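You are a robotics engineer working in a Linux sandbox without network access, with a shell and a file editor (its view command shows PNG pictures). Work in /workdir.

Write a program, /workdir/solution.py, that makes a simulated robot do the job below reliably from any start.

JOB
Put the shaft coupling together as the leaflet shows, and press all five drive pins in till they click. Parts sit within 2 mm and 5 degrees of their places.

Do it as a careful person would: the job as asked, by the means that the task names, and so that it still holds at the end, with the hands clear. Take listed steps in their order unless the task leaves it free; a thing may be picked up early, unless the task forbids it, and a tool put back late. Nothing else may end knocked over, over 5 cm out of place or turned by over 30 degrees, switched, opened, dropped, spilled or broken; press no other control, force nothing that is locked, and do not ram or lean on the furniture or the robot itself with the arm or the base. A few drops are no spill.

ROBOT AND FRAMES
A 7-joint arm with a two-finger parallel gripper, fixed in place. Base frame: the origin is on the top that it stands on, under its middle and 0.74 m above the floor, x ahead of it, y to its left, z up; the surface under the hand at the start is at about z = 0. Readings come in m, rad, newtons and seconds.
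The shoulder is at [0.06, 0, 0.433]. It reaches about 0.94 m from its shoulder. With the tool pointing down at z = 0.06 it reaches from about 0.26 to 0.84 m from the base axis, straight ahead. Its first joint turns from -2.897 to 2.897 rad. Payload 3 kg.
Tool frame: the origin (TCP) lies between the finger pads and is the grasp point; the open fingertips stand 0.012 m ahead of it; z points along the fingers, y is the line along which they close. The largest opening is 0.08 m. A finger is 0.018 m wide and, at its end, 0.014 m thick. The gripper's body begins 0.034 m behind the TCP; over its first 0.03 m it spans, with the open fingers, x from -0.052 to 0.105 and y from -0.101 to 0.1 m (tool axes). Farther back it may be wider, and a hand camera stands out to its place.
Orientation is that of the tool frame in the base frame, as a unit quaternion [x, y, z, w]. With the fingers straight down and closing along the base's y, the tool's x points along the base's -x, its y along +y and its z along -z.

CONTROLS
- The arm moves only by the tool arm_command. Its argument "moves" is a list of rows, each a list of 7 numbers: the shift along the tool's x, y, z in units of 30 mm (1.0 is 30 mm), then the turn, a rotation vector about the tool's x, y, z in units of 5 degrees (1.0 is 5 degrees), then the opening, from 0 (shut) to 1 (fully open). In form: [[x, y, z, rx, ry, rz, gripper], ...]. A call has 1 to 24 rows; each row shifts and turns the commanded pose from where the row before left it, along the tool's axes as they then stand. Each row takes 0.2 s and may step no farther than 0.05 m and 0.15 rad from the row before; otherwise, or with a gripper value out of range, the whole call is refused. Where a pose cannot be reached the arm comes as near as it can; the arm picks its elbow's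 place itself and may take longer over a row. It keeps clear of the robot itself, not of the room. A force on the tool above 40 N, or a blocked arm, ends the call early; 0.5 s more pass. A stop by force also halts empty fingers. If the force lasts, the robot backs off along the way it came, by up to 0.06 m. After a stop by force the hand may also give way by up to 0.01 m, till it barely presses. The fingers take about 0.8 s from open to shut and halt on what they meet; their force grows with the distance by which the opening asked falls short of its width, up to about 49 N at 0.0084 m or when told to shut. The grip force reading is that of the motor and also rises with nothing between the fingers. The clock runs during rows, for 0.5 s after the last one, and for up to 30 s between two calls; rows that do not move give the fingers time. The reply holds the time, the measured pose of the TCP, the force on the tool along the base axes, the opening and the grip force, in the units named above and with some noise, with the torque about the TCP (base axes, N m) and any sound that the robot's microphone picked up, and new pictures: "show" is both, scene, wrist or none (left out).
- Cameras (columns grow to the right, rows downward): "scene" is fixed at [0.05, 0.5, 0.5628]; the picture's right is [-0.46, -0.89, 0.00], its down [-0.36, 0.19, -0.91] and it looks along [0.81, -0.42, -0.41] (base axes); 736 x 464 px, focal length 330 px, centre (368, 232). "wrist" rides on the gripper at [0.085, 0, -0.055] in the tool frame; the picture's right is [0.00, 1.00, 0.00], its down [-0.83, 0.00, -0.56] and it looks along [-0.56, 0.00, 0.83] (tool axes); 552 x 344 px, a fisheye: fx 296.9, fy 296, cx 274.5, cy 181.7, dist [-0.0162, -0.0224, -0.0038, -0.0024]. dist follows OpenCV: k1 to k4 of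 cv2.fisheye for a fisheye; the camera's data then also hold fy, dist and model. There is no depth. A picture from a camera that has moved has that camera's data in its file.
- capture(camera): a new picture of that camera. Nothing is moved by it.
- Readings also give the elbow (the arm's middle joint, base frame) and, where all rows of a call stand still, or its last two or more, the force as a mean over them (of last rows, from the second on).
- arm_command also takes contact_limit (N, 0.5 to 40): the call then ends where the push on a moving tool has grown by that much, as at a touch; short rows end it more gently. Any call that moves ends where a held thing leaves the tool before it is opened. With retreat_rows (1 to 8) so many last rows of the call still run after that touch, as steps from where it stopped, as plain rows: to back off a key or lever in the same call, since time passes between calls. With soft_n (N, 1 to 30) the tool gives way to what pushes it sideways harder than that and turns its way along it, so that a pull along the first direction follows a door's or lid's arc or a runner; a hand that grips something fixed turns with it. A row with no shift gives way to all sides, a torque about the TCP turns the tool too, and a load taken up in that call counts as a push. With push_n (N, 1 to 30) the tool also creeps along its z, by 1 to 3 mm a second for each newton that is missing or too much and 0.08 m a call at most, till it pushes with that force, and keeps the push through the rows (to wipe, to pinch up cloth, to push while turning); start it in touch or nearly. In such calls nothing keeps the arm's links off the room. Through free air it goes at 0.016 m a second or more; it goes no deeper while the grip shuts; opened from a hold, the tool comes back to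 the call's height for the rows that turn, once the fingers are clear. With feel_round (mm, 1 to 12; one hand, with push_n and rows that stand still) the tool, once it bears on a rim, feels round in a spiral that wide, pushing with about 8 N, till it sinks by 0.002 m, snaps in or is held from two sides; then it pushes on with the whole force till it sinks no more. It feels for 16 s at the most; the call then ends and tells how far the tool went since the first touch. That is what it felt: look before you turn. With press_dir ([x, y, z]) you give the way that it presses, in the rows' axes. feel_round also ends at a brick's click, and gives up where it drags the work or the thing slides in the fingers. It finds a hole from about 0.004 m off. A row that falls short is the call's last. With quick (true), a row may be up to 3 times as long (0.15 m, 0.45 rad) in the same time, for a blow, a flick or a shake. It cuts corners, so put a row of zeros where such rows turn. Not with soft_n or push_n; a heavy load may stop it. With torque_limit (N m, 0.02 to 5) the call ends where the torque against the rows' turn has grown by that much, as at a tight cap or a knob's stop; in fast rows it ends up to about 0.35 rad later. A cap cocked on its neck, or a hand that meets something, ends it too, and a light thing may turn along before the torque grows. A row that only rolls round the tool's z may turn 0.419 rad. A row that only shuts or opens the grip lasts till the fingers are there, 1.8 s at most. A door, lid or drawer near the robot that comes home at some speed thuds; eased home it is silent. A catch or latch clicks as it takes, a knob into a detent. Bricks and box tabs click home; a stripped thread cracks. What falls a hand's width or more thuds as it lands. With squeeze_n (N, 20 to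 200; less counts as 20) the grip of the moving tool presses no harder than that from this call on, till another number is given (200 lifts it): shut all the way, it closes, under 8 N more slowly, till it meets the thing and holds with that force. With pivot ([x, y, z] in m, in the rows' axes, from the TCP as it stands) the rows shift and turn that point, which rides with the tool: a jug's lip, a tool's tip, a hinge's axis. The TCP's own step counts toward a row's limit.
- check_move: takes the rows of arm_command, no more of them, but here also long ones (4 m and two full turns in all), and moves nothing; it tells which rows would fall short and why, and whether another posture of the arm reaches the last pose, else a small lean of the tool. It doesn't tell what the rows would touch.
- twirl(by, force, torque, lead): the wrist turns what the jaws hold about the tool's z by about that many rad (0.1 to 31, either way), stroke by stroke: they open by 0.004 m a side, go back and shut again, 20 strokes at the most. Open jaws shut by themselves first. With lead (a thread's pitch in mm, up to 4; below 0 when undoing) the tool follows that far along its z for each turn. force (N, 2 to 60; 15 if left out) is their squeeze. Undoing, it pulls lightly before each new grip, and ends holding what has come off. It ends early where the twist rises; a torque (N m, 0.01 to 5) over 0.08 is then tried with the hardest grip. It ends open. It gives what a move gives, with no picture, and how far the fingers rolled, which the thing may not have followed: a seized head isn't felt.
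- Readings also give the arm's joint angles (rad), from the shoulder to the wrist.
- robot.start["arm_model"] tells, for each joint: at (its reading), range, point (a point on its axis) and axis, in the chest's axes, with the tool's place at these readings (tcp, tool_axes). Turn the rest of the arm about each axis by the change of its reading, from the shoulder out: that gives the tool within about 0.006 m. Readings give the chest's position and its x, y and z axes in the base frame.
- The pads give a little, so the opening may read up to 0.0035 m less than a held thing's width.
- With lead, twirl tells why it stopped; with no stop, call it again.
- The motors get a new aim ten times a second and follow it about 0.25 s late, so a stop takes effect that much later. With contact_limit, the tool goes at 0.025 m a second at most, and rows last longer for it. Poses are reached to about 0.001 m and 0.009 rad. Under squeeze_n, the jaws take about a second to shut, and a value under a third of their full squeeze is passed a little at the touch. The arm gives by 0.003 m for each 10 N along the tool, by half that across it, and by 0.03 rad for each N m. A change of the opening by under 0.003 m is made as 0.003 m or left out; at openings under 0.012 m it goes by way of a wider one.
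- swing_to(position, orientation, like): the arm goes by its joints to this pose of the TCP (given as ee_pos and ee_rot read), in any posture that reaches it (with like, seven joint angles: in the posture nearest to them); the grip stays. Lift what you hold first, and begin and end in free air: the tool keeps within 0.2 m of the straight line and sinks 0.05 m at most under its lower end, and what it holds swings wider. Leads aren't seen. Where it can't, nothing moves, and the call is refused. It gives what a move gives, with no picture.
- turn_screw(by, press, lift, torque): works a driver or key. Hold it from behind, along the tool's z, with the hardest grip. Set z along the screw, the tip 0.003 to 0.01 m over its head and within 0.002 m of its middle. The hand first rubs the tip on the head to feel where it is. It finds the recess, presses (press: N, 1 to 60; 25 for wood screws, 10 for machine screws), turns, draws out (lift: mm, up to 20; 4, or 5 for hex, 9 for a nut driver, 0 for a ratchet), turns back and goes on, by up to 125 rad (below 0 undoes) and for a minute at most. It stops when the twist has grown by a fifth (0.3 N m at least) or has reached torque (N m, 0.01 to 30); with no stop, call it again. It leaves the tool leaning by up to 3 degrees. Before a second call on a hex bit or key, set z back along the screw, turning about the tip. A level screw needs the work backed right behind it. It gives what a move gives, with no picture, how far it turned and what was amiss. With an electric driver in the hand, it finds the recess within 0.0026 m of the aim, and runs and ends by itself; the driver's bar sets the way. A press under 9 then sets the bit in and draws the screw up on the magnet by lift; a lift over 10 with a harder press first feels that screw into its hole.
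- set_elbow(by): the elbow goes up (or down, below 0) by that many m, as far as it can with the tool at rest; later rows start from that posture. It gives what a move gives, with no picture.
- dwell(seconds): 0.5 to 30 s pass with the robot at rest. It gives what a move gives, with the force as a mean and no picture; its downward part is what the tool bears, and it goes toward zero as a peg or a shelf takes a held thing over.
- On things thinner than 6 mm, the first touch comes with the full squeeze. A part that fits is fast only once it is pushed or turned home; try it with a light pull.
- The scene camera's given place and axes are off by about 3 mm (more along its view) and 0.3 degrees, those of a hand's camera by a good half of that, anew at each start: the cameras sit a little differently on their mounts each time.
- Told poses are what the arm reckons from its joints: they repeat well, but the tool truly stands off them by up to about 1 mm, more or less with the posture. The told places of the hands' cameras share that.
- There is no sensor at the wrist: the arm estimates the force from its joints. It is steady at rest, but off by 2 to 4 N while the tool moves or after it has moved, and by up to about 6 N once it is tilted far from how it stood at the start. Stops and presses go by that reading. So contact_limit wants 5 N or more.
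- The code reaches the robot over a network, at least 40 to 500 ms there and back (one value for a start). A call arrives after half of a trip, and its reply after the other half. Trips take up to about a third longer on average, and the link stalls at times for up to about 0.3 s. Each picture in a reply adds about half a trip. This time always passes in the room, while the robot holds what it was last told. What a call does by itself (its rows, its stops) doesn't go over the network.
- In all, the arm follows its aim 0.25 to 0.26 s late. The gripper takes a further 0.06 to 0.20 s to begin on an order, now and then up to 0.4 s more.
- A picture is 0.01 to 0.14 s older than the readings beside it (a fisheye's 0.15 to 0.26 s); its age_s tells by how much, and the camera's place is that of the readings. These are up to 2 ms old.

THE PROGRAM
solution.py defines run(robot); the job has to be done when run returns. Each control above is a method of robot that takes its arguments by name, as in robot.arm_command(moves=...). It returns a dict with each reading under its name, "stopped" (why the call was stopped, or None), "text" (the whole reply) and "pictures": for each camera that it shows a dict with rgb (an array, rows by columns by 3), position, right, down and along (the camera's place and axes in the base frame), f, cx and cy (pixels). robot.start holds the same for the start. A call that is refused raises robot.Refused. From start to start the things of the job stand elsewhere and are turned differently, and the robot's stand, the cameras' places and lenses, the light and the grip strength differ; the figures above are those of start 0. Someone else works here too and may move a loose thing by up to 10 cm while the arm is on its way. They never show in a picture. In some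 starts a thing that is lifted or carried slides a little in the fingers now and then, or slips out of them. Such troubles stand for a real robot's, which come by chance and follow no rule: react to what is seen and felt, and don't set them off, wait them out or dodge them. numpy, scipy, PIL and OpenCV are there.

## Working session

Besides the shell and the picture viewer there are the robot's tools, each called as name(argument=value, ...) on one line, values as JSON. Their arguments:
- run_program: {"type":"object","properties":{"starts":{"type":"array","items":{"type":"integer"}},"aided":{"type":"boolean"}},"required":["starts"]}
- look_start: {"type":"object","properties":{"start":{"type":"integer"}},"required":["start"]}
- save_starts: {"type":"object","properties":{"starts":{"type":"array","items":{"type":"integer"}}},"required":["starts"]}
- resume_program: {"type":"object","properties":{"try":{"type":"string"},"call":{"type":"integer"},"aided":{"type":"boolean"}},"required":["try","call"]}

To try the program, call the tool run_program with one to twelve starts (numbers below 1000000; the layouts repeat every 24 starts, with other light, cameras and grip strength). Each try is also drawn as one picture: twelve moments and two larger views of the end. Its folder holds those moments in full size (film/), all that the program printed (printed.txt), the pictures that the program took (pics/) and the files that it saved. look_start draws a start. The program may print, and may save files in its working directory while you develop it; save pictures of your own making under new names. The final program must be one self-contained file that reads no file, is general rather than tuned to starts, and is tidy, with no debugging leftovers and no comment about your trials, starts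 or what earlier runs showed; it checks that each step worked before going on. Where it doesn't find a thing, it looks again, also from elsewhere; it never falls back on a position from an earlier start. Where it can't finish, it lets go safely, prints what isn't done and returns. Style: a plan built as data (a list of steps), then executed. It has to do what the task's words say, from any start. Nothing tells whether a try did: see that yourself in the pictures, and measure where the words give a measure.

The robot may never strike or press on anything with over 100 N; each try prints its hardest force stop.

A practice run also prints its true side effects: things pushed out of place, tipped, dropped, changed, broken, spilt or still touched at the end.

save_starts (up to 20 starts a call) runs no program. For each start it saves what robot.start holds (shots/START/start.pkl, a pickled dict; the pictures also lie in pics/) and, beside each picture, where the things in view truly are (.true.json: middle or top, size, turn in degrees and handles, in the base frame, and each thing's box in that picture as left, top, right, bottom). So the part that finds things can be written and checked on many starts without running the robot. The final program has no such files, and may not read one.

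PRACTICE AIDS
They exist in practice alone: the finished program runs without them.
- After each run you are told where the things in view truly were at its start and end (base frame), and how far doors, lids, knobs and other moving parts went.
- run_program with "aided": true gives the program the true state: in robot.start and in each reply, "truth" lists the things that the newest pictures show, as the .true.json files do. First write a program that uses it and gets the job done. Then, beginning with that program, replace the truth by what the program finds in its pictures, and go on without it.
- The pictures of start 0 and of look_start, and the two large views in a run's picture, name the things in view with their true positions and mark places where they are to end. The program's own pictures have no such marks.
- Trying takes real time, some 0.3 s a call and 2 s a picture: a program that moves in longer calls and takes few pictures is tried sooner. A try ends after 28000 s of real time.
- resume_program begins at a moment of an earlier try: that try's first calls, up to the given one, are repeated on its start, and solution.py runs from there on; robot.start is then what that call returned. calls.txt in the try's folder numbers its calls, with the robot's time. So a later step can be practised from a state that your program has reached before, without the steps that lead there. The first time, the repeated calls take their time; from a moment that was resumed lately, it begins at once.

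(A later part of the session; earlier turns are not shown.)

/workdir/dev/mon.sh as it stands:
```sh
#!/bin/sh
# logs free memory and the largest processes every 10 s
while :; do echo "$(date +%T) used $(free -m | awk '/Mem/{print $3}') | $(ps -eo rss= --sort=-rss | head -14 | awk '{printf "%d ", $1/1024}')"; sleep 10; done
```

```bash
cd /workdir; grep -v "measure_grip\|vias\|map \|posture\|fit_level" runs/063_start225/trace.txt | cut -c1-170 | sed -n '/STEP 7/,/STEP 8/p' | head -40; grep -H "passed its limit" runs/063_*/trace.txt | cut -c1-220
```

```text
[201] STEP 7 put bush 5 into a pocket
[201] PLAN w22 bush at [303.99 -16.94  10.05] -> steel2 cost 2.3 (1.1,0.8) tilts 0,-0 q [ 0.24  0.48 -0.04  2.67  2.33  0.02 -0.03] [ 0.55  0.41 -0.    2.51 -0.    0.23 -
[218]   pick True 0.0206
[225]     REFUSED swing_to was refused: it found no way there; nothing moved [-0.12  0.61  0.36  2.16  1.67 -0.24 -0.38] [ 0.22  0.51  0.17  2.33  0.84 -0.   -0.24]
[241]     arm_command STOP stopped in row 6: TOUCH [] F [-0.9, -2.1, -1.8] at [448.7 236.9  68. ]
[246]     arm_command STOP stopped in row 7: TOUCH [] F [-1.1, -2.7, 0.1] at [448.2 236.9  67.8]
[252]     arm_command STOP stopped in row 7: TOUCH [] F [-0.1, -1.6, -2.9] at [447.6 236.5  67.6]
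[256]     arm_command STOP stopped in row 7: TOUCH [] F [-0.8, 0.4, -0.2] at [448.4 235.6  68.3]
[262]     arm_command STOP stopped in row 6: TOUCH [] F [-1.0, -2.5, -0.1] at [450.  237.4  69.5]
[264]   insert False way 7.9 off [-0.58 -0.19 22.11] F [0.2, -2.4, -2.1]
[274]     arm_command STOP stopped in row 6: TOUCH [] F [-0.7, -0.6, -1.4] at [447.9 236.5  67.3]
[280]     arm_command STOP stopped in row 6: TOUCH [] F [0.5, -1.3, -0.2] at [447.1 237.   68.2]
[285]     arm_command STOP stopped in row 7: TOUCH [] F [1.2, 0.8, -3.4] at [447.4 235.8  67.3]
[290]     arm_command STOP stopped in row 6: TOUCH [] F [-3.7, -1.2, 0.0] at [449.1 236.6  68.6]
[294]     arm_command STOP stopped in row 5: TOUCH [] F [-0.3, -1.2, -0.9] at [448.  238.7  69.6]
[300]     arm_command STOP stopped in row 6: TOUCH [] F [0.4, -1.0, -1.0] at [446.1 239.3  69.3]
[305]     arm_command STOP stopped in row 8: TOUCH [] F [-0.1, 0.7, -1.3] at [447.3 235.6  67.6]
[311]     arm_command STOP stopped in row 5: TOUCH [] F [-2.2, -2.2, 0.3] at [450.1 234.6  69.3]
[316]     arm_command STOP stopped in row 5: TOUCH [] F [-1.0, -1.3, -0.2] at [450.5 239.   69.1]
[318]   insert False way 8.2 off [-0.02 -0.65 22.02] F [0.5, -3.1, -2.2]
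[383]   fit_seated bush v35 sup 0.42 d [ 0.08 -0.27 -2.62] r [ 0.29 -0.05 -0.  ]  
[383]   stock bush []
[383] PLAN w22 bush at [659.66   1.18  10.05] -> steel2 cost 1.0 (0.0,0.8) tilts 0,0 q [ 0.    0.76 -0.    1.95 -0.    0.43 -1.92] [ 0.55  0.41 -0.    2.51 -0.    0.23 -2
[398]   pick True 0.0207
[413]     arm_command STOP stopped in row 6: TOUCH [] F [0.9, 0.4, -0.6] at [448.2 236.3  66.9]
[419]   insert True way 8.1 off [-0.7  -0.15  0.66] F [-0.1, 0.8, -0.4]
[425]   fit_seated bush v38 sup 1.00 d [ 0.02 -0.25  0.64] r [0.28 0.44 0.  ]  
[425] STEP 8 put the plug into the bore
runs/063_start158/trace.txt:[806]     arm_command STOP stopped in row 3: the force on the tool passed its limit at 40 N (the readings are from after the stop) ['heard: snap'] F [-0.2, 1.2, 1.0] at [428.7 165.6  85.4]
runs/063_start160/trace.txt:[822]     arm_command STOP stopped in row 3: the force on the tool passed its limit at 40 N (the readings are from after the stop) ['heard: snap'] F [-2.6, -1.8, 0.0] at [412.2  26.3  86. ]
```

```bash
cd /workdir; awk 'length>120' src/*.py; cat build.sh; ./build.sh; cp solution.py dev/solution_064.py; md5sum solution.py; wc -l solution.py; grep -n -i -E "debug|trace|truth|open\(|imwrite|\.save\(|pickle|start[0-9]|TODO" solution.py | head -20; pgrep -fa mon.sh
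```

```text
#!/bin/sh
# ./build.sh [dev]  -> solution.py (dev: with tracing to trace.txt / log.pkl in the try's folder)
cd /workdir && cat src/*.py > solution.py && if [ "$1" = dev ]; then cat dev/debug.py >> solution.py; fi && python -m py_compile solution.py && rm -rf __pycache__
b058c43de30b5ed7d4ab77691567b27f  solution.py
2215 solution.py
```

```bash
cd /workdir; sed -n 1,700p solution.py
```

```text
"""Assembles the pin-and-bush shaft coupling in the order of its leaflet.

The wrist camera maps the bench and then measures every part, and the hole it goes into, by
fitting the part's outline to the edges in a close picture. A small planner chooses grips and arm
postures that keep clear of everything on the map. Pins lie flat, so they are picked with the hand
leaning one way and set into a hole with it leaning the other way. Units: metres, radians, newtons.
"""
from contextlib import suppress
from dataclasses import dataclass, field, replace
from functools import cached_property
from itertools import product

import cv2
import numpy as np
from scipy.spatial.distance import cdist
from scipy.spatial.transform import Rotation

DEG = np.pi / 180
UP = np.array([0.0, 0.0, 1.0])


class Setback(Exception):
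    """A step didn't work out; it may be tried again after a new look."""


class Refusal(Setback):
    """The robot wouldn't take a call, and nothing moved."""


class Impasse(Setback):
    """There is no way to a posture from where the arm is."""


# ---------------------------------------------------------------------------------------------
# Poses (4 x 4 matrices, or stacks of them)
# ---------------------------------------------------------------------------------------------

def shift(x=0.0, y=0.0, z=0.0):
    x, y, z = np.broadcast_arrays(x, y, z)
    pose = np.tile(np.eye(4), x.shape + (1, 1))
    pose[..., :3, 3] = np.stack([x, y, z], -1)
    return pose


def turn(axis, angle):
    """Rotation about the x (0), y (1) or z (2) axis."""
    angle = np.asarray(angle, float)
    pose = np.tile(np.eye(4), angle.shape + (1, 1))
    i, j = (axis + 1) % 3, (axis + 2) % 3
    pose[..., i, i] = pose[..., j, j] = np.cos(angle)
    pose[..., j, i], pose[..., i, j] = np.sin(angle), -np.sin(angle)
    return pose


def spot(x, y, yaw, z=0.0):
    return shift(x, y, z) @ turn(2, yaw)


def apply(pose, points):
    return np.asarray(points) @ np.swapaxes(pose[..., :3, :3], -1, -2) + pose[..., None, :3, 3]


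def inverse(pose):
    return np.linalg.inv(pose)


def nudge(pose, change, about):
    """The pose, turned about a point by change[3:] and then shifted by change[:3]."""
    motion = np.eye(4)
    motion[:3, :3] = Rotation.from_rotvec(change[3:]).as_matrix()
    motion[:3, 3] = about + change[:3] - motion[:3, :3] @ about
    return motion @ pose


def heading(vector):
    return np.arctan2(vector[..., 1], vector[..., 0])


def wrap(angle, period=2 * np.pi):
    return (angle + period / 2) % period - period / 2


def ring(radius, z, count, phase=0.0, centre=(0.0, 0.0)):
    angle = phase + np.arange(count) * 2 * np.pi / count
    return np.stack([centre[0] + radius * np.cos(angle), centre[1] + radius * np.sin(angle),
                     np.full(count, z)], -1)


def lattice(xs, ys, zs):
    return np.array(list(product(xs, ys, zs)), float)


# ---------------------------------------------------------------------------------------------
# Shapes. A part's origin is the middle of its lower end (a pin's tip) and z runs along its axis.
# The x axis of a coupling half points at its keyway.
# ---------------------------------------------------------------------------------------------

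@dataclass
class Shape:
    drums: list = field(default_factory=list)   # stacked cylinders: (radius, from z, to z, chamfers)
    boxes: list = field(default_factory=list)   # (low corner, high corner)
    holes: list = field(default_factory=list)   # mouths: (x, y, z, radius, +1 facing up or -1 down)
    sink: float = 0.0                           # how far below its mouth a hole's edge shows
    slope: float = 0.0                          # of the axis, when the part lies on the bench
    lying_z: float = 0.0                        # height of the origin then

    @property
    def length(self):
        return self.drums[-1][2] if self.drums else self.boxes[0][1][2]

    def skin(self, count=16):
        """Points that span the shape."""
        rings = [ring(r, z, count) for r, z0, z1, _ in self.drums for z in (z0, z1)]
        return np.vstack(rings + [lattice(*np.linspace(low, high, 5).T) for low, high in self.boxes])


BOLT_CIRCLE = ring(0.040, 0.0, 5)[:, :2]
BLOCK_HOLES = np.stack([np.arange(-2, 3) * 0.052, np.zeros(5)], -1)
STEEL_TOP, POCKET_FLOOR, COLLAR_TOP, SPIGOT, BLOCK_TOP = 0.046, 0.030, 0.050, 0.018, 0.026
FLANGE, HUB_TOP = 0.012, 0.0382     # of the alloy half
LEAFLET_HALF_WIDTH, LEAFLET_HEIGHT, LEAFLET_RUN, LEAFLET_DEPTH = 0.21, 0.265, 0.150, 0.193

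SHAPES = {
    "steel": Shape(drums=[(0.030, 0.0, 0.0265, (0.0, 0.0)), (0.056, 0.0265, STEEL_TOP, (0.0003, 0.0003))], sink=0.0008,
                   holes=[(0, 0, STEEL_TOP, 0.0142, 1)] + [(x, y, STEEL_TOP, 0.01145, 1) for x, y in BOLT_CIRCLE]),
    "alloy": Shape(drums=[(0.056, 0.0, FLANGE, (0.0007, 0.0007)), (0.0231, FLANGE, HUB_TOP, (0.0, 0.0007))],
                   holes=[(0, 0, HUB_TOP, 0.0141, 1)] + [(x, y, FLANGE, 0.0062, 1) for x, y in BOLT_CIRCLE],
                   sink=0.0004),
    "plug": Shape(drums=[(0.014, 0.0, 0.018, (0.0013, 0.0)), (0.0208, 0.018, 0.022, (0.0003, 0.0003)),
                         (0.014, 0.022, 0.040, (0.0, 0.0013))], slope=0.38, lying_z=0.0125),
    "bush": Shape(drums=[(0.0109, 0.0, 0.0201, (0.0013, 0.0013))], sink=0.0011, lying_z=0.011,
                  holes=[(0, 0, 0.0201, 0.0061, 1), (0, 0, 0.0, 0.0061, -1)]),
    "pin": Shape(drums=[(0.0058, 0.0, 0.032, (0.0016, 0.0)), (0.0087, 0.032, 0.043, (0.0004, 0.0007))],
                 slope=0.098, lying_z=0.0057),
    "block": Shape(boxes=[((-0.136, -0.032, 0.0), (0.136, 0.032, BLOCK_TOP))],
                   holes=[(x, y, BLOCK_TOP, 0.0065, 1) for x, y in BLOCK_HOLES]),
}
UPENDED_PIN = shift(z=SHAPES["pin"].length) @ turn(0, np.pi)
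STAND = Shape(boxes=[((-0.19, -0.145, 0.068), (0.152, 0.222, 0.10))])
LEAFLET_SKIN = np.array([[x, y * LEAFLET_HALF_WIDTH, z] for y in np.linspace(-1, 1, 9) for x, z in
                         [(0, 0), (LEAFLET_RUN / 2, LEAFLET_HEIGHT / 2), (LEAFLET_RUN, LEAFLET_HEIGHT),
                          (LEAFLET_DEPTH, 0)]])


def laid_down(kind):
    """Pose of a lying part in the frame of its spot: its middle over the origin, its top end towards +x."""
    shape = SHAPES[kind]
    return shift(-shape.length / 2 * np.cos(shape.slope), 0, shape.lying_z) @ turn(1, np.pi / 2 - shape.slope)


@dataclass(eq=False)
class Thing:
    kind: str
    pose: np.ndarray
    slot: "Slot" = None     # what it sits in; None if it is loose
    done: bool = False
    floor: float = 0.0      # height of what it has fallen on

    @property
    def host(self):
        return self.slot.host if self.slot else None

    @property
    def shape(self):
        return SHAPES[self.kind]

    @property
    def middle(self):
        return self.pose[:3, 3] + self.pose[:3, 2] * self.shape.length / 2

    @property
    def lying(self):
        return self.kind != "alloy" and abs(self.pose[2, 2]) < 0.7

    @property
    def leaning(self):
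        return self.lying and abs(self.pose[2, 2] - np.sin(self.shape.slope)) > 0.1

    @property
    def on_its_head(self):
        return self.pose[2, 2] <= -0.7

    @property
    def yaw(self):
        return heading(self.pose[:3, 2 if self.lying else 0])

    def rests(self):
        """Poses in which it may have come to rest about here; it may lean into a hole, a pin also on a neighbour."""
        here, rise = shift(*self.middle[:2], self.floor), -0.012 if self.floor else 0.020
        yaws = np.arange(0, {"bush": 180, "alloy": 0}.get(self.kind, 360), 20) * DEG
        leans = np.array([0, -25, 25] if self.floor or self.kind == "pin" else [0]) * DEG
        lying = [here @ spot(0, 0, yaw, rise * abs(lean)) @ turn(1, lean) @ laid_down(self.kind)
                 for yaw, lean in product(yaws, leans)]
        half = self.shape.length / 2
        cocked = [here @ spot(0, 0, yaw * DEG, half - 0.004) @ turn(1, 20 * DEG) @ shift(z=-half)
                  for yaw in range(0, 360, 45) if self.floor and self.kind in ("bush", "plug")]
        return lying + cocked + [here @ (UPENDED_PIN if self.kind == "pin" else turn(2, self.yaw))]


def shadowed(shape, eye, points, grow):
    """Which points the shape hides from the eye (all in the shape's frame)."""
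    rays = points - eye
    rays = np.where(np.abs(rays) < 1e-9, 1e-9, rays)
    hidden = np.zeros(len(points), bool)
    for radius, z0, z1, chamfers in shape.drums:
        slim = grow - (max(chamfers) if grow < 0 else 0)
        a, b = (rays[:, :2] ** 2).sum(1), rays[:, :2] @ eye[:2]
        root = b * b - a * (eye[:2] @ eye[:2] - (radius + slim) ** 2)
        span = np.sqrt(np.maximum(root, 0))
        ends = np.sort(np.stack([z0 - grow - eye[2], z1 + grow - eye[2]])[:, None] / rays[:, 2], 0)
        enter, leave = np.maximum((-b - span) / a, ends[0]), np.minimum((-b + span) / a, ends[1])
        hidden |= (root > 0) & (np.maximum(enter, 0) < np.minimum(leave, 1))
    for low, high in shape.boxes:
        ends = np.sort(np.stack([np.array(low) - grow - eye, np.array(high) + grow - eye])[:, None] / rays, 0)
        hidden |= np.maximum(ends[0].max(1), 0) < np.minimum(ends[1].min(1), 1)
    return hidden


def outline(shape, eye):
    """Points and tangents of the silhouette and the holes' mouths, seen from the eye (shape's frame)."""
    points, tangents = [], []

    def add_rim(radius, z, centre, wanted):
        count = int(np.clip(radius * 4000, 28, 120))
        rim, outward = ring(radius, z, count, centre=centre), ring(1.0, 0.0, count)
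        keep = wanted(((eye - rim) * outward).sum(1), eye[2] - z)
        points.append(rim[keep])
        tangents.append(np.cross(UP, outward[keep]))

    for radius, z0, z1, chamfers in shape.drums:
        for z, sign, chamfer in ((z0, -1, chamfers[0]), (z1, 1, chamfers[1])):
            if chamfer:
                add_rim(radius - chamfer, z, (0, 0), lambda out, up: sign * up * (out + sign * up) < 0)
                add_rim(radius, z - sign * chamfer, (0, 0), lambda out, up: out * (out + sign * up) < 0)
        distance = np.hypot(*eye[:2])
        if distance > radius * 1.3:
            heights = np.arange(z0 + 0.002, z1 - 0.0015, 0.0015)
            for angle in heading(eye) + np.array([-1, 1]) * np.arccos(radius / distance):
                points.append(lattice([radius * np.cos(angle)], [radius * np.sin(angle)], heights).reshape(-1, 3))
                tangents.append(np.tile(UP, (len(heights), 1)))
    outer = sum(map(len, points))
    for x, y, z, radius, facing in shape.holes:
        add_rim(radius, z, (x, y), lambda out, up: np.full(len(out), facing * up > 0.012))
    points, tangents = np.vstack(points), np.vstack(tangents)
    seen = ~shadowed(shape, eye, points, -0.0002)
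    points[outer:, 2] -= np.copysign(shape.sink, eye[2])
    return points[seen], tangents[seen]


# ---------------------------------------------------------------------------------------------
# Pictures
# ---------------------------------------------------------------------------------------------

def log_colour(rgb):
    """Redness, yellowness and brightness, as logarithms: exposure and colour cast only offset them."""
    red, green, blue = np.moveaxis(np.log(cv2.GaussianBlur(rgb.astype(np.float32), (0, 0), 1.0) + 3), -1, 0)
    return np.stack([red - green, green - blue, green], -1)


def wood_colour(pictures):
    """The bench top's redness and yellowness: the commonest warm colour."""
    colours = np.vstack([log_colour(p["rgb"])[::3, ::3, :2].reshape(-1, 2) for p in pictures])
    warm = colours[(colours[:, 0] > 0.05) & (colours[:, 1] > 0.25)]
    return np.median(warm if len(warm) else colours, 0)


def ramp(values, off, on):
    return np.clip((values - off) / (on - off), 0, 1).astype(np.float32)


def sample(image, pixels):
    """The image's values at any array of pixel positions."""
    flat = np.asarray(pixels, np.float32).reshape(-1, 2)
    padded = np.zeros((-(-max(len(flat), 1) // 512) * 512, 2), np.float32)
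    padded[:len(flat)] = flat
    values = cv2.remap(image, padded.reshape(-1, 512, 2), None, cv2.INTER_LINEAR)
    return values.reshape((-1,) + image.shape[2:])[:len(flat)].reshape(pixels.shape[:-1] + image.shape[2:])


class View:
    """A wrist picture with its camera model and its pixels sorted into colour classes."""

    def __init__(self, picture, tool, opening, wood, mount_error):
        self.tool, self.rgb = tool, picture["rgb"]
        left, _, right = np.linalg.svd(np.array([picture["right"], picture["down"], picture["along"]]).T)
        self.told = shift(*picture["position"])
        self.told[:3, :3] = left @ right
        self.focal = np.array([picture["f"], picture.get("fy", picture["f"])])
        self.centre = np.array([picture["cx"], picture["cy"]])
        self.bend = np.append(np.array(picture["dist"])[::-1], 1.0)
        self.remount(mount_error)

        red, yellow, bright = np.moveaxis(log_colour(self.rgb) - np.append(wood, 0), -1, 0)
        woody = ramp(np.abs(red), 0.13, 0.08) * ramp(np.abs(yellow), 0.24, 0.15)
        bright = bright - np.median(bright[woody > 0.5] if (woody > 0.5).mean() > 0.02 else bright)
        grey, dark = ramp(yellow, -0.15, -0.28), ramp(bright, -0.40, -0.70)
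        self.brightness = bright.astype(np.float32)
        self.classes = {
            "wood": woody * ramp(bright, -1.0, -0.7),
            "grey": grey,
            "pale": grey * ramp(bright, -0.15, 0.05),
            "dull": grey * ramp(bright, 0.20, 0.0),
            "black": dark * ramp(yellow, 0.02, -0.12) * ramp(red, 0.12, 0.02),
            "bore": dark * ramp(yellow, -0.18, -0.06),
            "orange": ramp(red, 0.07, 0.15) * ramp(yellow, 0.0, 0.08),
            "brass": ramp(yellow, 0.12, 0.22) * ramp(red - 0.3 * yellow, 0.13, 0.07),
        }

        pixels = np.stack(np.indices(bright.shape)[::-1], -1)
        self.clear = (np.linalg.norm((pixels - self.centre) / self.focal, axis=-1) < 0.97).astype(np.float32)
        self.clear[:2] = self.clear[-2:] = self.clear[:, :2] = self.clear[:, -2:] = 0
        for side in (-1, 1):
            for xs, ys, zs in (((-0.0095, 0.0095), (-0.0005, 0.0145), (-0.011, 0.012)),
                               ((-0.011, 0.012), (0.004, 0.029), (-0.045, -0.009))):
                self.cover(self.clear, apply(tool, lattice(xs, side * (opening / 2 + np.array(ys)), zs)), 2)

    @cached_property
    def contrast(self):
        """The picture in colour channels that bring out the parts' edges."""
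        mix = np.array([[0.4, 1.0, 0.5], [0.5, -1.0, 0.5], [0.1, 0.0, -1.0]], np.float32)
        return self.rgb.astype(np.float32) @ mix / np.float32(np.median(self.rgb[..., 1]) + 10)

    def remount(self, mount_error):
        """Allow for the way the camera sits on its mount (a shift and a turn, in the tool's axes)."""
        told = inverse(self.tool) @ self.told
        self.pose = self.tool @ nudge(told, mount_error, told[:3, 3])
        self.eye = self.pose[:3, 3]

    def project(self, points):
        local = (points - self.eye) @ self.pose[:3, :3]
< truncated lines 331-438 >
...iew, trial, others, int(2 * spread + 1))
            offset, weight = edges.nearest(spread)
            rows.append(np.hstack([edges.jacobian(trial.middle, axes), -edges.jacobian(view.eye, view.tool[:3, :3])]))
            offsets.append(offset)
            trust.append(weight)
        rows, offsets, trust = np.vstack(rows) * doubt, np.concatenate(offsets), np.concatenate(trust)
        if len(offsets) < 12:
            return thing.pose, 0.0
        support = float(np.mean((trust > 0) & (np.abs(offsets) < 1.3)))
        turned = Rotation.from_matrix(trial.pose[:3, :3] @ thing.pose[:3, :3].T).as_rotvec()
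        drift = np.concatenate([(trial.middle - thing.middle) @ axes, turned @ axes,
                                np.zeros(6) if mount_error is None else mount_error]) / doubt
        drift[doubt <= 1e-7] = 0
        step = np.zeros(12)
        for _ in range(4):
            weight = trust / (1 + ((offsets - rows @ step) / (0.5 * spread)) ** 2) / 1.5 ** 2
            step = np.linalg.solve((rows.T * weight) @ rows + np.eye(12), (rows.T * weight) @ offsets - drift)
        step *= doubt
        trial.pose = nudge(trial.pose, np.append(axes @ step[:3], axes @ step[3:6]), trial.middle)
        if mount_error is not None:
            mount_error += step[6:]
            for view in views:
                view.remount(mount_error)
    return trial.pose, support


def bolt_circle_turn(thing, views):
    """By how much, within a tenth of a turn, a coupling half's holes are turned from where they are thought."""
    top, total = thing.shape.holes[-1][2], 0j
    for view in views:
        face, circle = (view.project(apply(thing.pose, ring(radius, top, 180))) for radius in (0.054, 0.040))
        plain = np.median(sample(view.contrast, face), 0)
        unlike = np.linalg.norm(sample(view.contrast, circle) - plain, axis=1)
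        seen = sample(view.clear, circle)
        unlike -= np.average(unlike, weights=seen + 1e-6)
        total += (seen * unlike * np.exp(5j * np.arange(180) * 2 * DEG)).sum()
    return np.angle(total) / 5


def keyway(thing, views):
    """The turn from a coupling half's x axis to its keyway, a dark notch in the bore; None if in doubt."""
    top, turns = thing.shape.holes[0][2], np.arange(5) * 72 * DEG
    notches = apply(thing.pose @ turn(2, turns), lattice([0.0156, 0.0162, 0.0168], [-0.002, 0, 0.002], [top]))
    shades = np.mean([sample(view.brightness, view.project(notches)).mean(1) for view in views], 0)
    darkest, next_darkest = np.sort(shades)[:2]
    return turns[shades.argmin()] if next_darkest - darkest > 0.2 else None


# ---------------------------------------------------------------------------------------------
# Finding things: colour patterns, tried wherever their colour shows in pictures from high up
# ---------------------------------------------------------------------------------------------

@dataclass
class Pattern:
    kind: str
    colour: str             # class of the points inside
    inside: np.ndarray      # in the frame of the thing's spot
    border: str             # class that the points outside have ("+...") or lack ("-...")
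    outside: np.ndarray
    yaws: np.ndarray
    spacing: float          # between the places tried
    needs: float            # least score
    rest: np.ndarray = field(default_factory=lambda: np.eye(4))   # the thing's pose on its spot
    tries: int = 5          # how many of the best places are refined

    @property
    def height(self):
        return self.inside[:, 2].mean()

    def raised(self, level):
        return replace(self, inside=self.inside + level * UP, outside=self.outside + level * UP,
                       rest=shift(z=level) @ self.rest)


def side_view(kind):
    """Points inside and around a lying part."""
    shape, inside, outside = SHAPES[kind], [], []
    for radius, z0, z1, _ in shape.drums:
        heights = np.linspace(z0 + 0.002, z1 - 0.002, max(int((z1 - z0) / 0.004), 1))
        inside.append(lattice([0], np.array([-1, 0, 1]) * (radius - 0.0028), heights))
        outside.append(lattice([0], np.array([-1, 1]) * (radius + 0.0035), heights))
    outside.append(lattice([0], [-0.004, 0, 0.004], [-0.005, shape.length + 0.005]))
    return [apply(laid_down(kind), np.vstack(points)) for points in (inside, outside)]


def round_pattern(kind, colour, inside, outside, needs, spacing=0.004):
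    border = "-grey" if colour in ("pale", "dull") else "-" + colour
    return Pattern(kind, colour, np.vstack(inside), border, outside, np.zeros(1), spacing, needs)


def lying_pattern(kind, colour, needs):
    inside, outside = side_view(kind)
    return Pattern(kind, colour, inside, "-" + colour, outside, np.arange(0, 360, 15) * DEG, 0.004, needs,
                   laid_down(kind))


def leaflet_pattern():
    def on_sheet(ys, heights):
        return np.array([[z * LEAFLET_RUN / LEAFLET_HEIGHT, y, z] for y in ys for z in heights])
    across, edge = np.linspace(-0.2, 0.2, 13), LEAFLET_HALF_WIDTH
    inside = [on_sheet(across, [0.004, 0.01]), on_sheet([-edge + 0.005, edge - 0.005], np.linspace(0.01, 0.12, 8))]
    outside = [lattice([-0.004, -0.012], across, [0]), on_sheet([-edge - 0.006, edge + 0.006], np.linspace(0, 0.06, 8))]
    return Pattern("leaflet", "pale", np.vstack(inside), "+wood", np.vstack(outside), None, 0.012, 0.5)


PATTERNS = {
    "leaflet": leaflet_pattern(),
    "steel": round_pattern("steel", "dull", [ring(0.053, STEEL_TOP, 20), ring(0.025, STEEL_TOP, 10)],
                           ring(0.063, 0.040, 20), 0.5, 0.007),
    "alloy": round_pattern("alloy", "pale", [ring(0.052, FLANGE, 20), ring(0.030, FLANGE, 10)],
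                           ring(0.061, 0.008, 20), 0.5, 0.007),
    "block": Pattern("block", "bore", np.vstack([ring(0.003, BLOCK_TOP, 4, centre=c) for c in BLOCK_HOLES]), "+wood",
                     np.vstack([ring(0.012, BLOCK_TOP, 6, centre=c) for c in BLOCK_HOLES]),
                     np.arange(0, 180, 3) * DEG, 0.004, 0.55, tries=30),
    "plug": round_pattern("plug", "brass", [ring(0.017, 0.021, 12), ring(0.007, 0.036, 6)], ring(0.028, 0.02, 12), 0.6),
    "bush": round_pattern("bush", "orange", [ring(0.0085, 0.018, 12)], ring(0.018, 0.011, 12), 0.5, 0.003),
    "pin": lying_pattern("pin", "black", 0.5),
    "upended pin": Pattern("pin", "black", np.vstack([ring(0.003, z, 4) for z in np.linspace(0.004, 0.036, 5)]),
                           "-black", ring(0.016, 0.020, 12), np.zeros(1), 0.003, 0.5, UPENDED_PIN),
    "lying plug": lying_pattern("plug", "brass", 0.6),
    "lying bush": lying_pattern("bush", "orange", 0.5),
}
SUNKEN_PIN = Pattern("pin", "black", lattice([0], [-0.004, 0, 0.004], [0.026, 0.031, 0.035, 0.039]),
                     "-black", lattice([0], [-0.013, 0.013], [0.034, 0.037, 0.040]), np.zeros(1), 0.0, 0.6)
SUNKEN_RESTS = np.array([   # of a pin in the alloy half's bore, from its mouth: leaning on the rim, or on its tip
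    spot(0, 0, yaw * DEG, -depth) @ shift(aside) @ turn(1, tilt * DEG)
    for aside, depth, tilt in [(-0.010, 0.016, 47), (-0.003, 0.018, 30), (0.002, 0.020, 0), (0.006, 0.020, 0)]
    for yaw in range(0, 360, 10)])
FALLEN_HALF = Pattern("alloy", "pale", np.vstack([ring(0.052, FLANGE, 24), ring(0.0185, HUB_TOP, 8)]), "-pale",
                      np.vstack([ring(0.061, 0.008, 24), ring(0.008, HUB_TOP, 8)]), np.zeros(1), 0.012, 0.5)
FALLEN_RESTS = np.array([   # of the alloy half: on the bench, the block or the coupling, or leaning on them
    spot(0, 0, yaw * DEG, height) @ turn(1, tilt * DEG)
    for height, tilt in [(0.0, 0), (0.026, 0), (0.06, 0), (0.013, 13), (0.026, 27), (0.055, 27), (0.04, 45)]
    for yaw in range(0, 360 if tilt else 1, 45)])


def shows_top(thing, views):
    """Whether, in all the views, an upright part's colour shows where its top face would be."""
    face = apply(thing.pose, ring(0.8 * thing.shape.drums[-1][0], thing.shape.length, 16))
    colour = "dull" if thing.kind == "pin" else PATTERNS[thing.kind].colour     # a pin's head is shiny
    return all(sample(view.classes[colour], view.project(face)).mean() > 0.6 for view in views)


class Search:
    """Finds things in a set of views; what has been found is blanked out for the later searches."""

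    def __init__(self, views):
        self.views, self.masks = views, [view.clear.copy() for view in views]
        self.blank(STAND.skin(), 4)
        self.blank(np.vstack([ring(0.12, z, 12, centre=(0.05, 0.0)) for z in (0.1, 0.25)]), 4)

    def blank(self, points, margin=1):
        for view, mask in zip(self.views, self.masks):
            view.cover(mask, points, margin)

    def scores(self, pattern, poses):
        """How well the pattern fits in each of the poses, near and steep views counting most."""
        if len(poses) > 1500:
            return np.concatenate([self.scores(pattern, half) for half in np.array_split(poses, 2)])
        points = apply(poses, np.vstack([pattern.inside, pattern.outside]))
        count = len(pattern.inside)
        match, weight = np.zeros(points.shape[:2]), np.zeros(points.shape[:2])
        for view, mask in zip(self.views, self.masks):
            steep = view.eye[2] / np.hypot(view.eye[2], np.linalg.norm(poses[:, :2, 3] - view.eye[:2], axis=1))
            near = steep > 0.55
            if near.any():
                pixels = view.project(points[near])
                seen = sample(mask, pixels) * steep[near, None] ** 6
                border = sample(view.classes[pattern.border[1:]], pixels[:, count:])
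                match[near] += seen * np.hstack([sample(view.classes[pattern.colour], pixels[:, :count]),
                                                 border if pattern.border[0] == "+" else 1 - border])
                weight[near] += seen
        known = np.minimum(weight / 0.03, 1)
        agree = known * match / np.maximum(weight, 1e-9)
        inside, outside = [(agree[:, part].sum(1) + unseen * (1 - known[:, part]).sum(1)) / known[:, part].shape[1]
                           for part, unseen in ((slice(0, count), 0.3), (slice(count, None), 0.6))]
        return inside + outside - 1

    def seeds(self, pattern):
        """Places (x, y, yaw) worth trying."""
        def thinned(places):
            return places[np.unique(np.round(places[:, :2] / pattern.spacing), axis=0, return_index=True)[1]]

        found, around = [], []
        hollow = pattern.kind in ("steel", "alloy", "bush", "plug")     # the colour shows around their middles
        offsets = ring(np.linalg.norm(pattern.inside[:, :2], axis=1).min(), 0, 4) if hollow else []
        for view, mask in zip(self.views, self.masks):
            likely = (view.classes[pattern.colour] > 0.5) & (mask > 0)
            if pattern.yaws is None:
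                likely &= cv2.dilate(view.classes["wood"], np.ones((5, 5))) > 0.5
            pixels = np.argwhere(likely)[:, ::-1]
            places = view.on_plane(pixels, 0.0 if pattern.yaws is None else pattern.height)
            yaws = np.zeros(len(pixels))
            if pattern.yaws is None:    # an edge towards the wood: it faces the way that the wood lies
                wood = cv2.GaussianBlur(view.classes["wood"], (0, 0), 5)
                slope = np.stack(np.gradient(wood)[::-1], -1)[likely]
                slope /= np.linalg.norm(slope, axis=1, keepdims=True) + 1e-9
                yaws = heading(view.on_plane(pixels + slope[:, ::-1] * [1, -1], 0.0) - places) + np.pi / 2
                yaws += np.pi * (np.cos(yaws - heading(view.on_plane(pixels - slope, 0.0) - places)) < 0)
            near = np.linalg.norm(places[:, :2] - view.eye[:2], axis=1) < 1.3 * view.eye[2]
            places = np.column_stack([places[:, :2], yaws])[near]
            found.append(thinned(places))
            around += [thinned(places[::3] + offset) for offset in offsets]
        found = thinned(np.vstack(around + found))
        if pattern.yaws is None:
            return found
        return (found[:, None] + lattice([0], [0], pattern.yaws)).reshape(-1, 3)

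    def climb(self, pattern, place):
        size = np.linalg.norm(pattern.inside[:, :2], axis=1).max()
        turning = pattern.yaws is None or len(pattern.yaws) > 1
        steps = lattice([0, -1, 1], [0, -1, 1], [0, -1 / size, 1 / size] if turning else [0])
        for stride in pattern.spacing * np.array([1, 1, 0.5, 0.5, 0.5, 0.25, 0.25, 0.12, 0.12]):
            scores = self.scores(pattern, spot(*(place + steps * stride).T))
            place = place + steps[scores.argmax()] * stride
        return scores.max(), place

    def find(self, pattern, most, allowed=lambda places: np.ones(len(places), bool)):
        """The poses of up to so many finds, the best first."""
        if most <= 0:
            return []
        seeds = self.seeds(pattern)
        seeds = seeds[allowed(seeds[:, :2])]
        finds = []
        while len(seeds) and len(finds) < most:
            scores = self.scores(pattern, spot(*seeds.T))
            order = np.argsort(-scores)[:(scores > pattern.needs - 0.35).sum()][:4000]
            if not len(order):
                break
            seeds = seeds[order]
            score, place = max((self.climb(pattern, seed) for seed in seeds[:pattern.tries]), key=lambda pair: pair[0])
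            if score < pattern.needs:
                break
            pose = spot(*place) @ pattern.rest
            skin = LEAFLET_SKIN if pattern.kind == "leaflet" else SHAPES[pattern.kind].skin()
            self.blank(apply(pose, skin), 3 if pattern.kind == "bush" else 1)   # a bush's fringe could pass for another
            finds.append(pose)
            seeds = seeds[np.linalg.norm(seeds[:, :2] - place[:2], axis=1) > 0.011]
        return finds

    def seen_as_wood(self, points):
        """For each point: whether a view sees wood behind it, and whether any view sees it at all."""
        wood, seen = np.zeros(points.shape[:-1], bool), np.zeros(points.shape[:-1], bool)
        for view, mask in zip(self.views, self.masks):
            pixels = view.project(points)
            steep = np.linalg.norm(points[..., :2] - view.eye[:2], axis=-1) < 1.7 * (view.eye[2] - points[..., 2])
            here = steep & (sample(mask, pixels) > 0.99)
            wood |= here & (sample(view.classes["wood"], pixels) > 0.5)
            seen |= here
        return wood, seen


def find_fallen_half(search, allowed):
    """Like Search.find, for the alloy half when it may lie on other things or lean on them."""
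    def climb(pose):
        x, y, z, roll, pitch = np.array(list(product([0, -1, 1], repeat=5))).T
        for stride in np.array([8, 8, 6, 4, 4, 3, 2, 2, 1, 1]) * 0.001:
            poses = (pose @ shift(stride * x, stride * y, stride * z)
                     @ turn(0, 18 * stride * roll) @ turn(1, 18 * stride * pitch))
            sunk = np.maximum(-apply(poses, SHAPES["alloy"].skin())[..., 2].min(1), 0)
            scores = search.scores(FALLEN_HALF, poses) - 10 * sunk
            pose = poses[scores.argmax()]
        return scores.max(), pose
```

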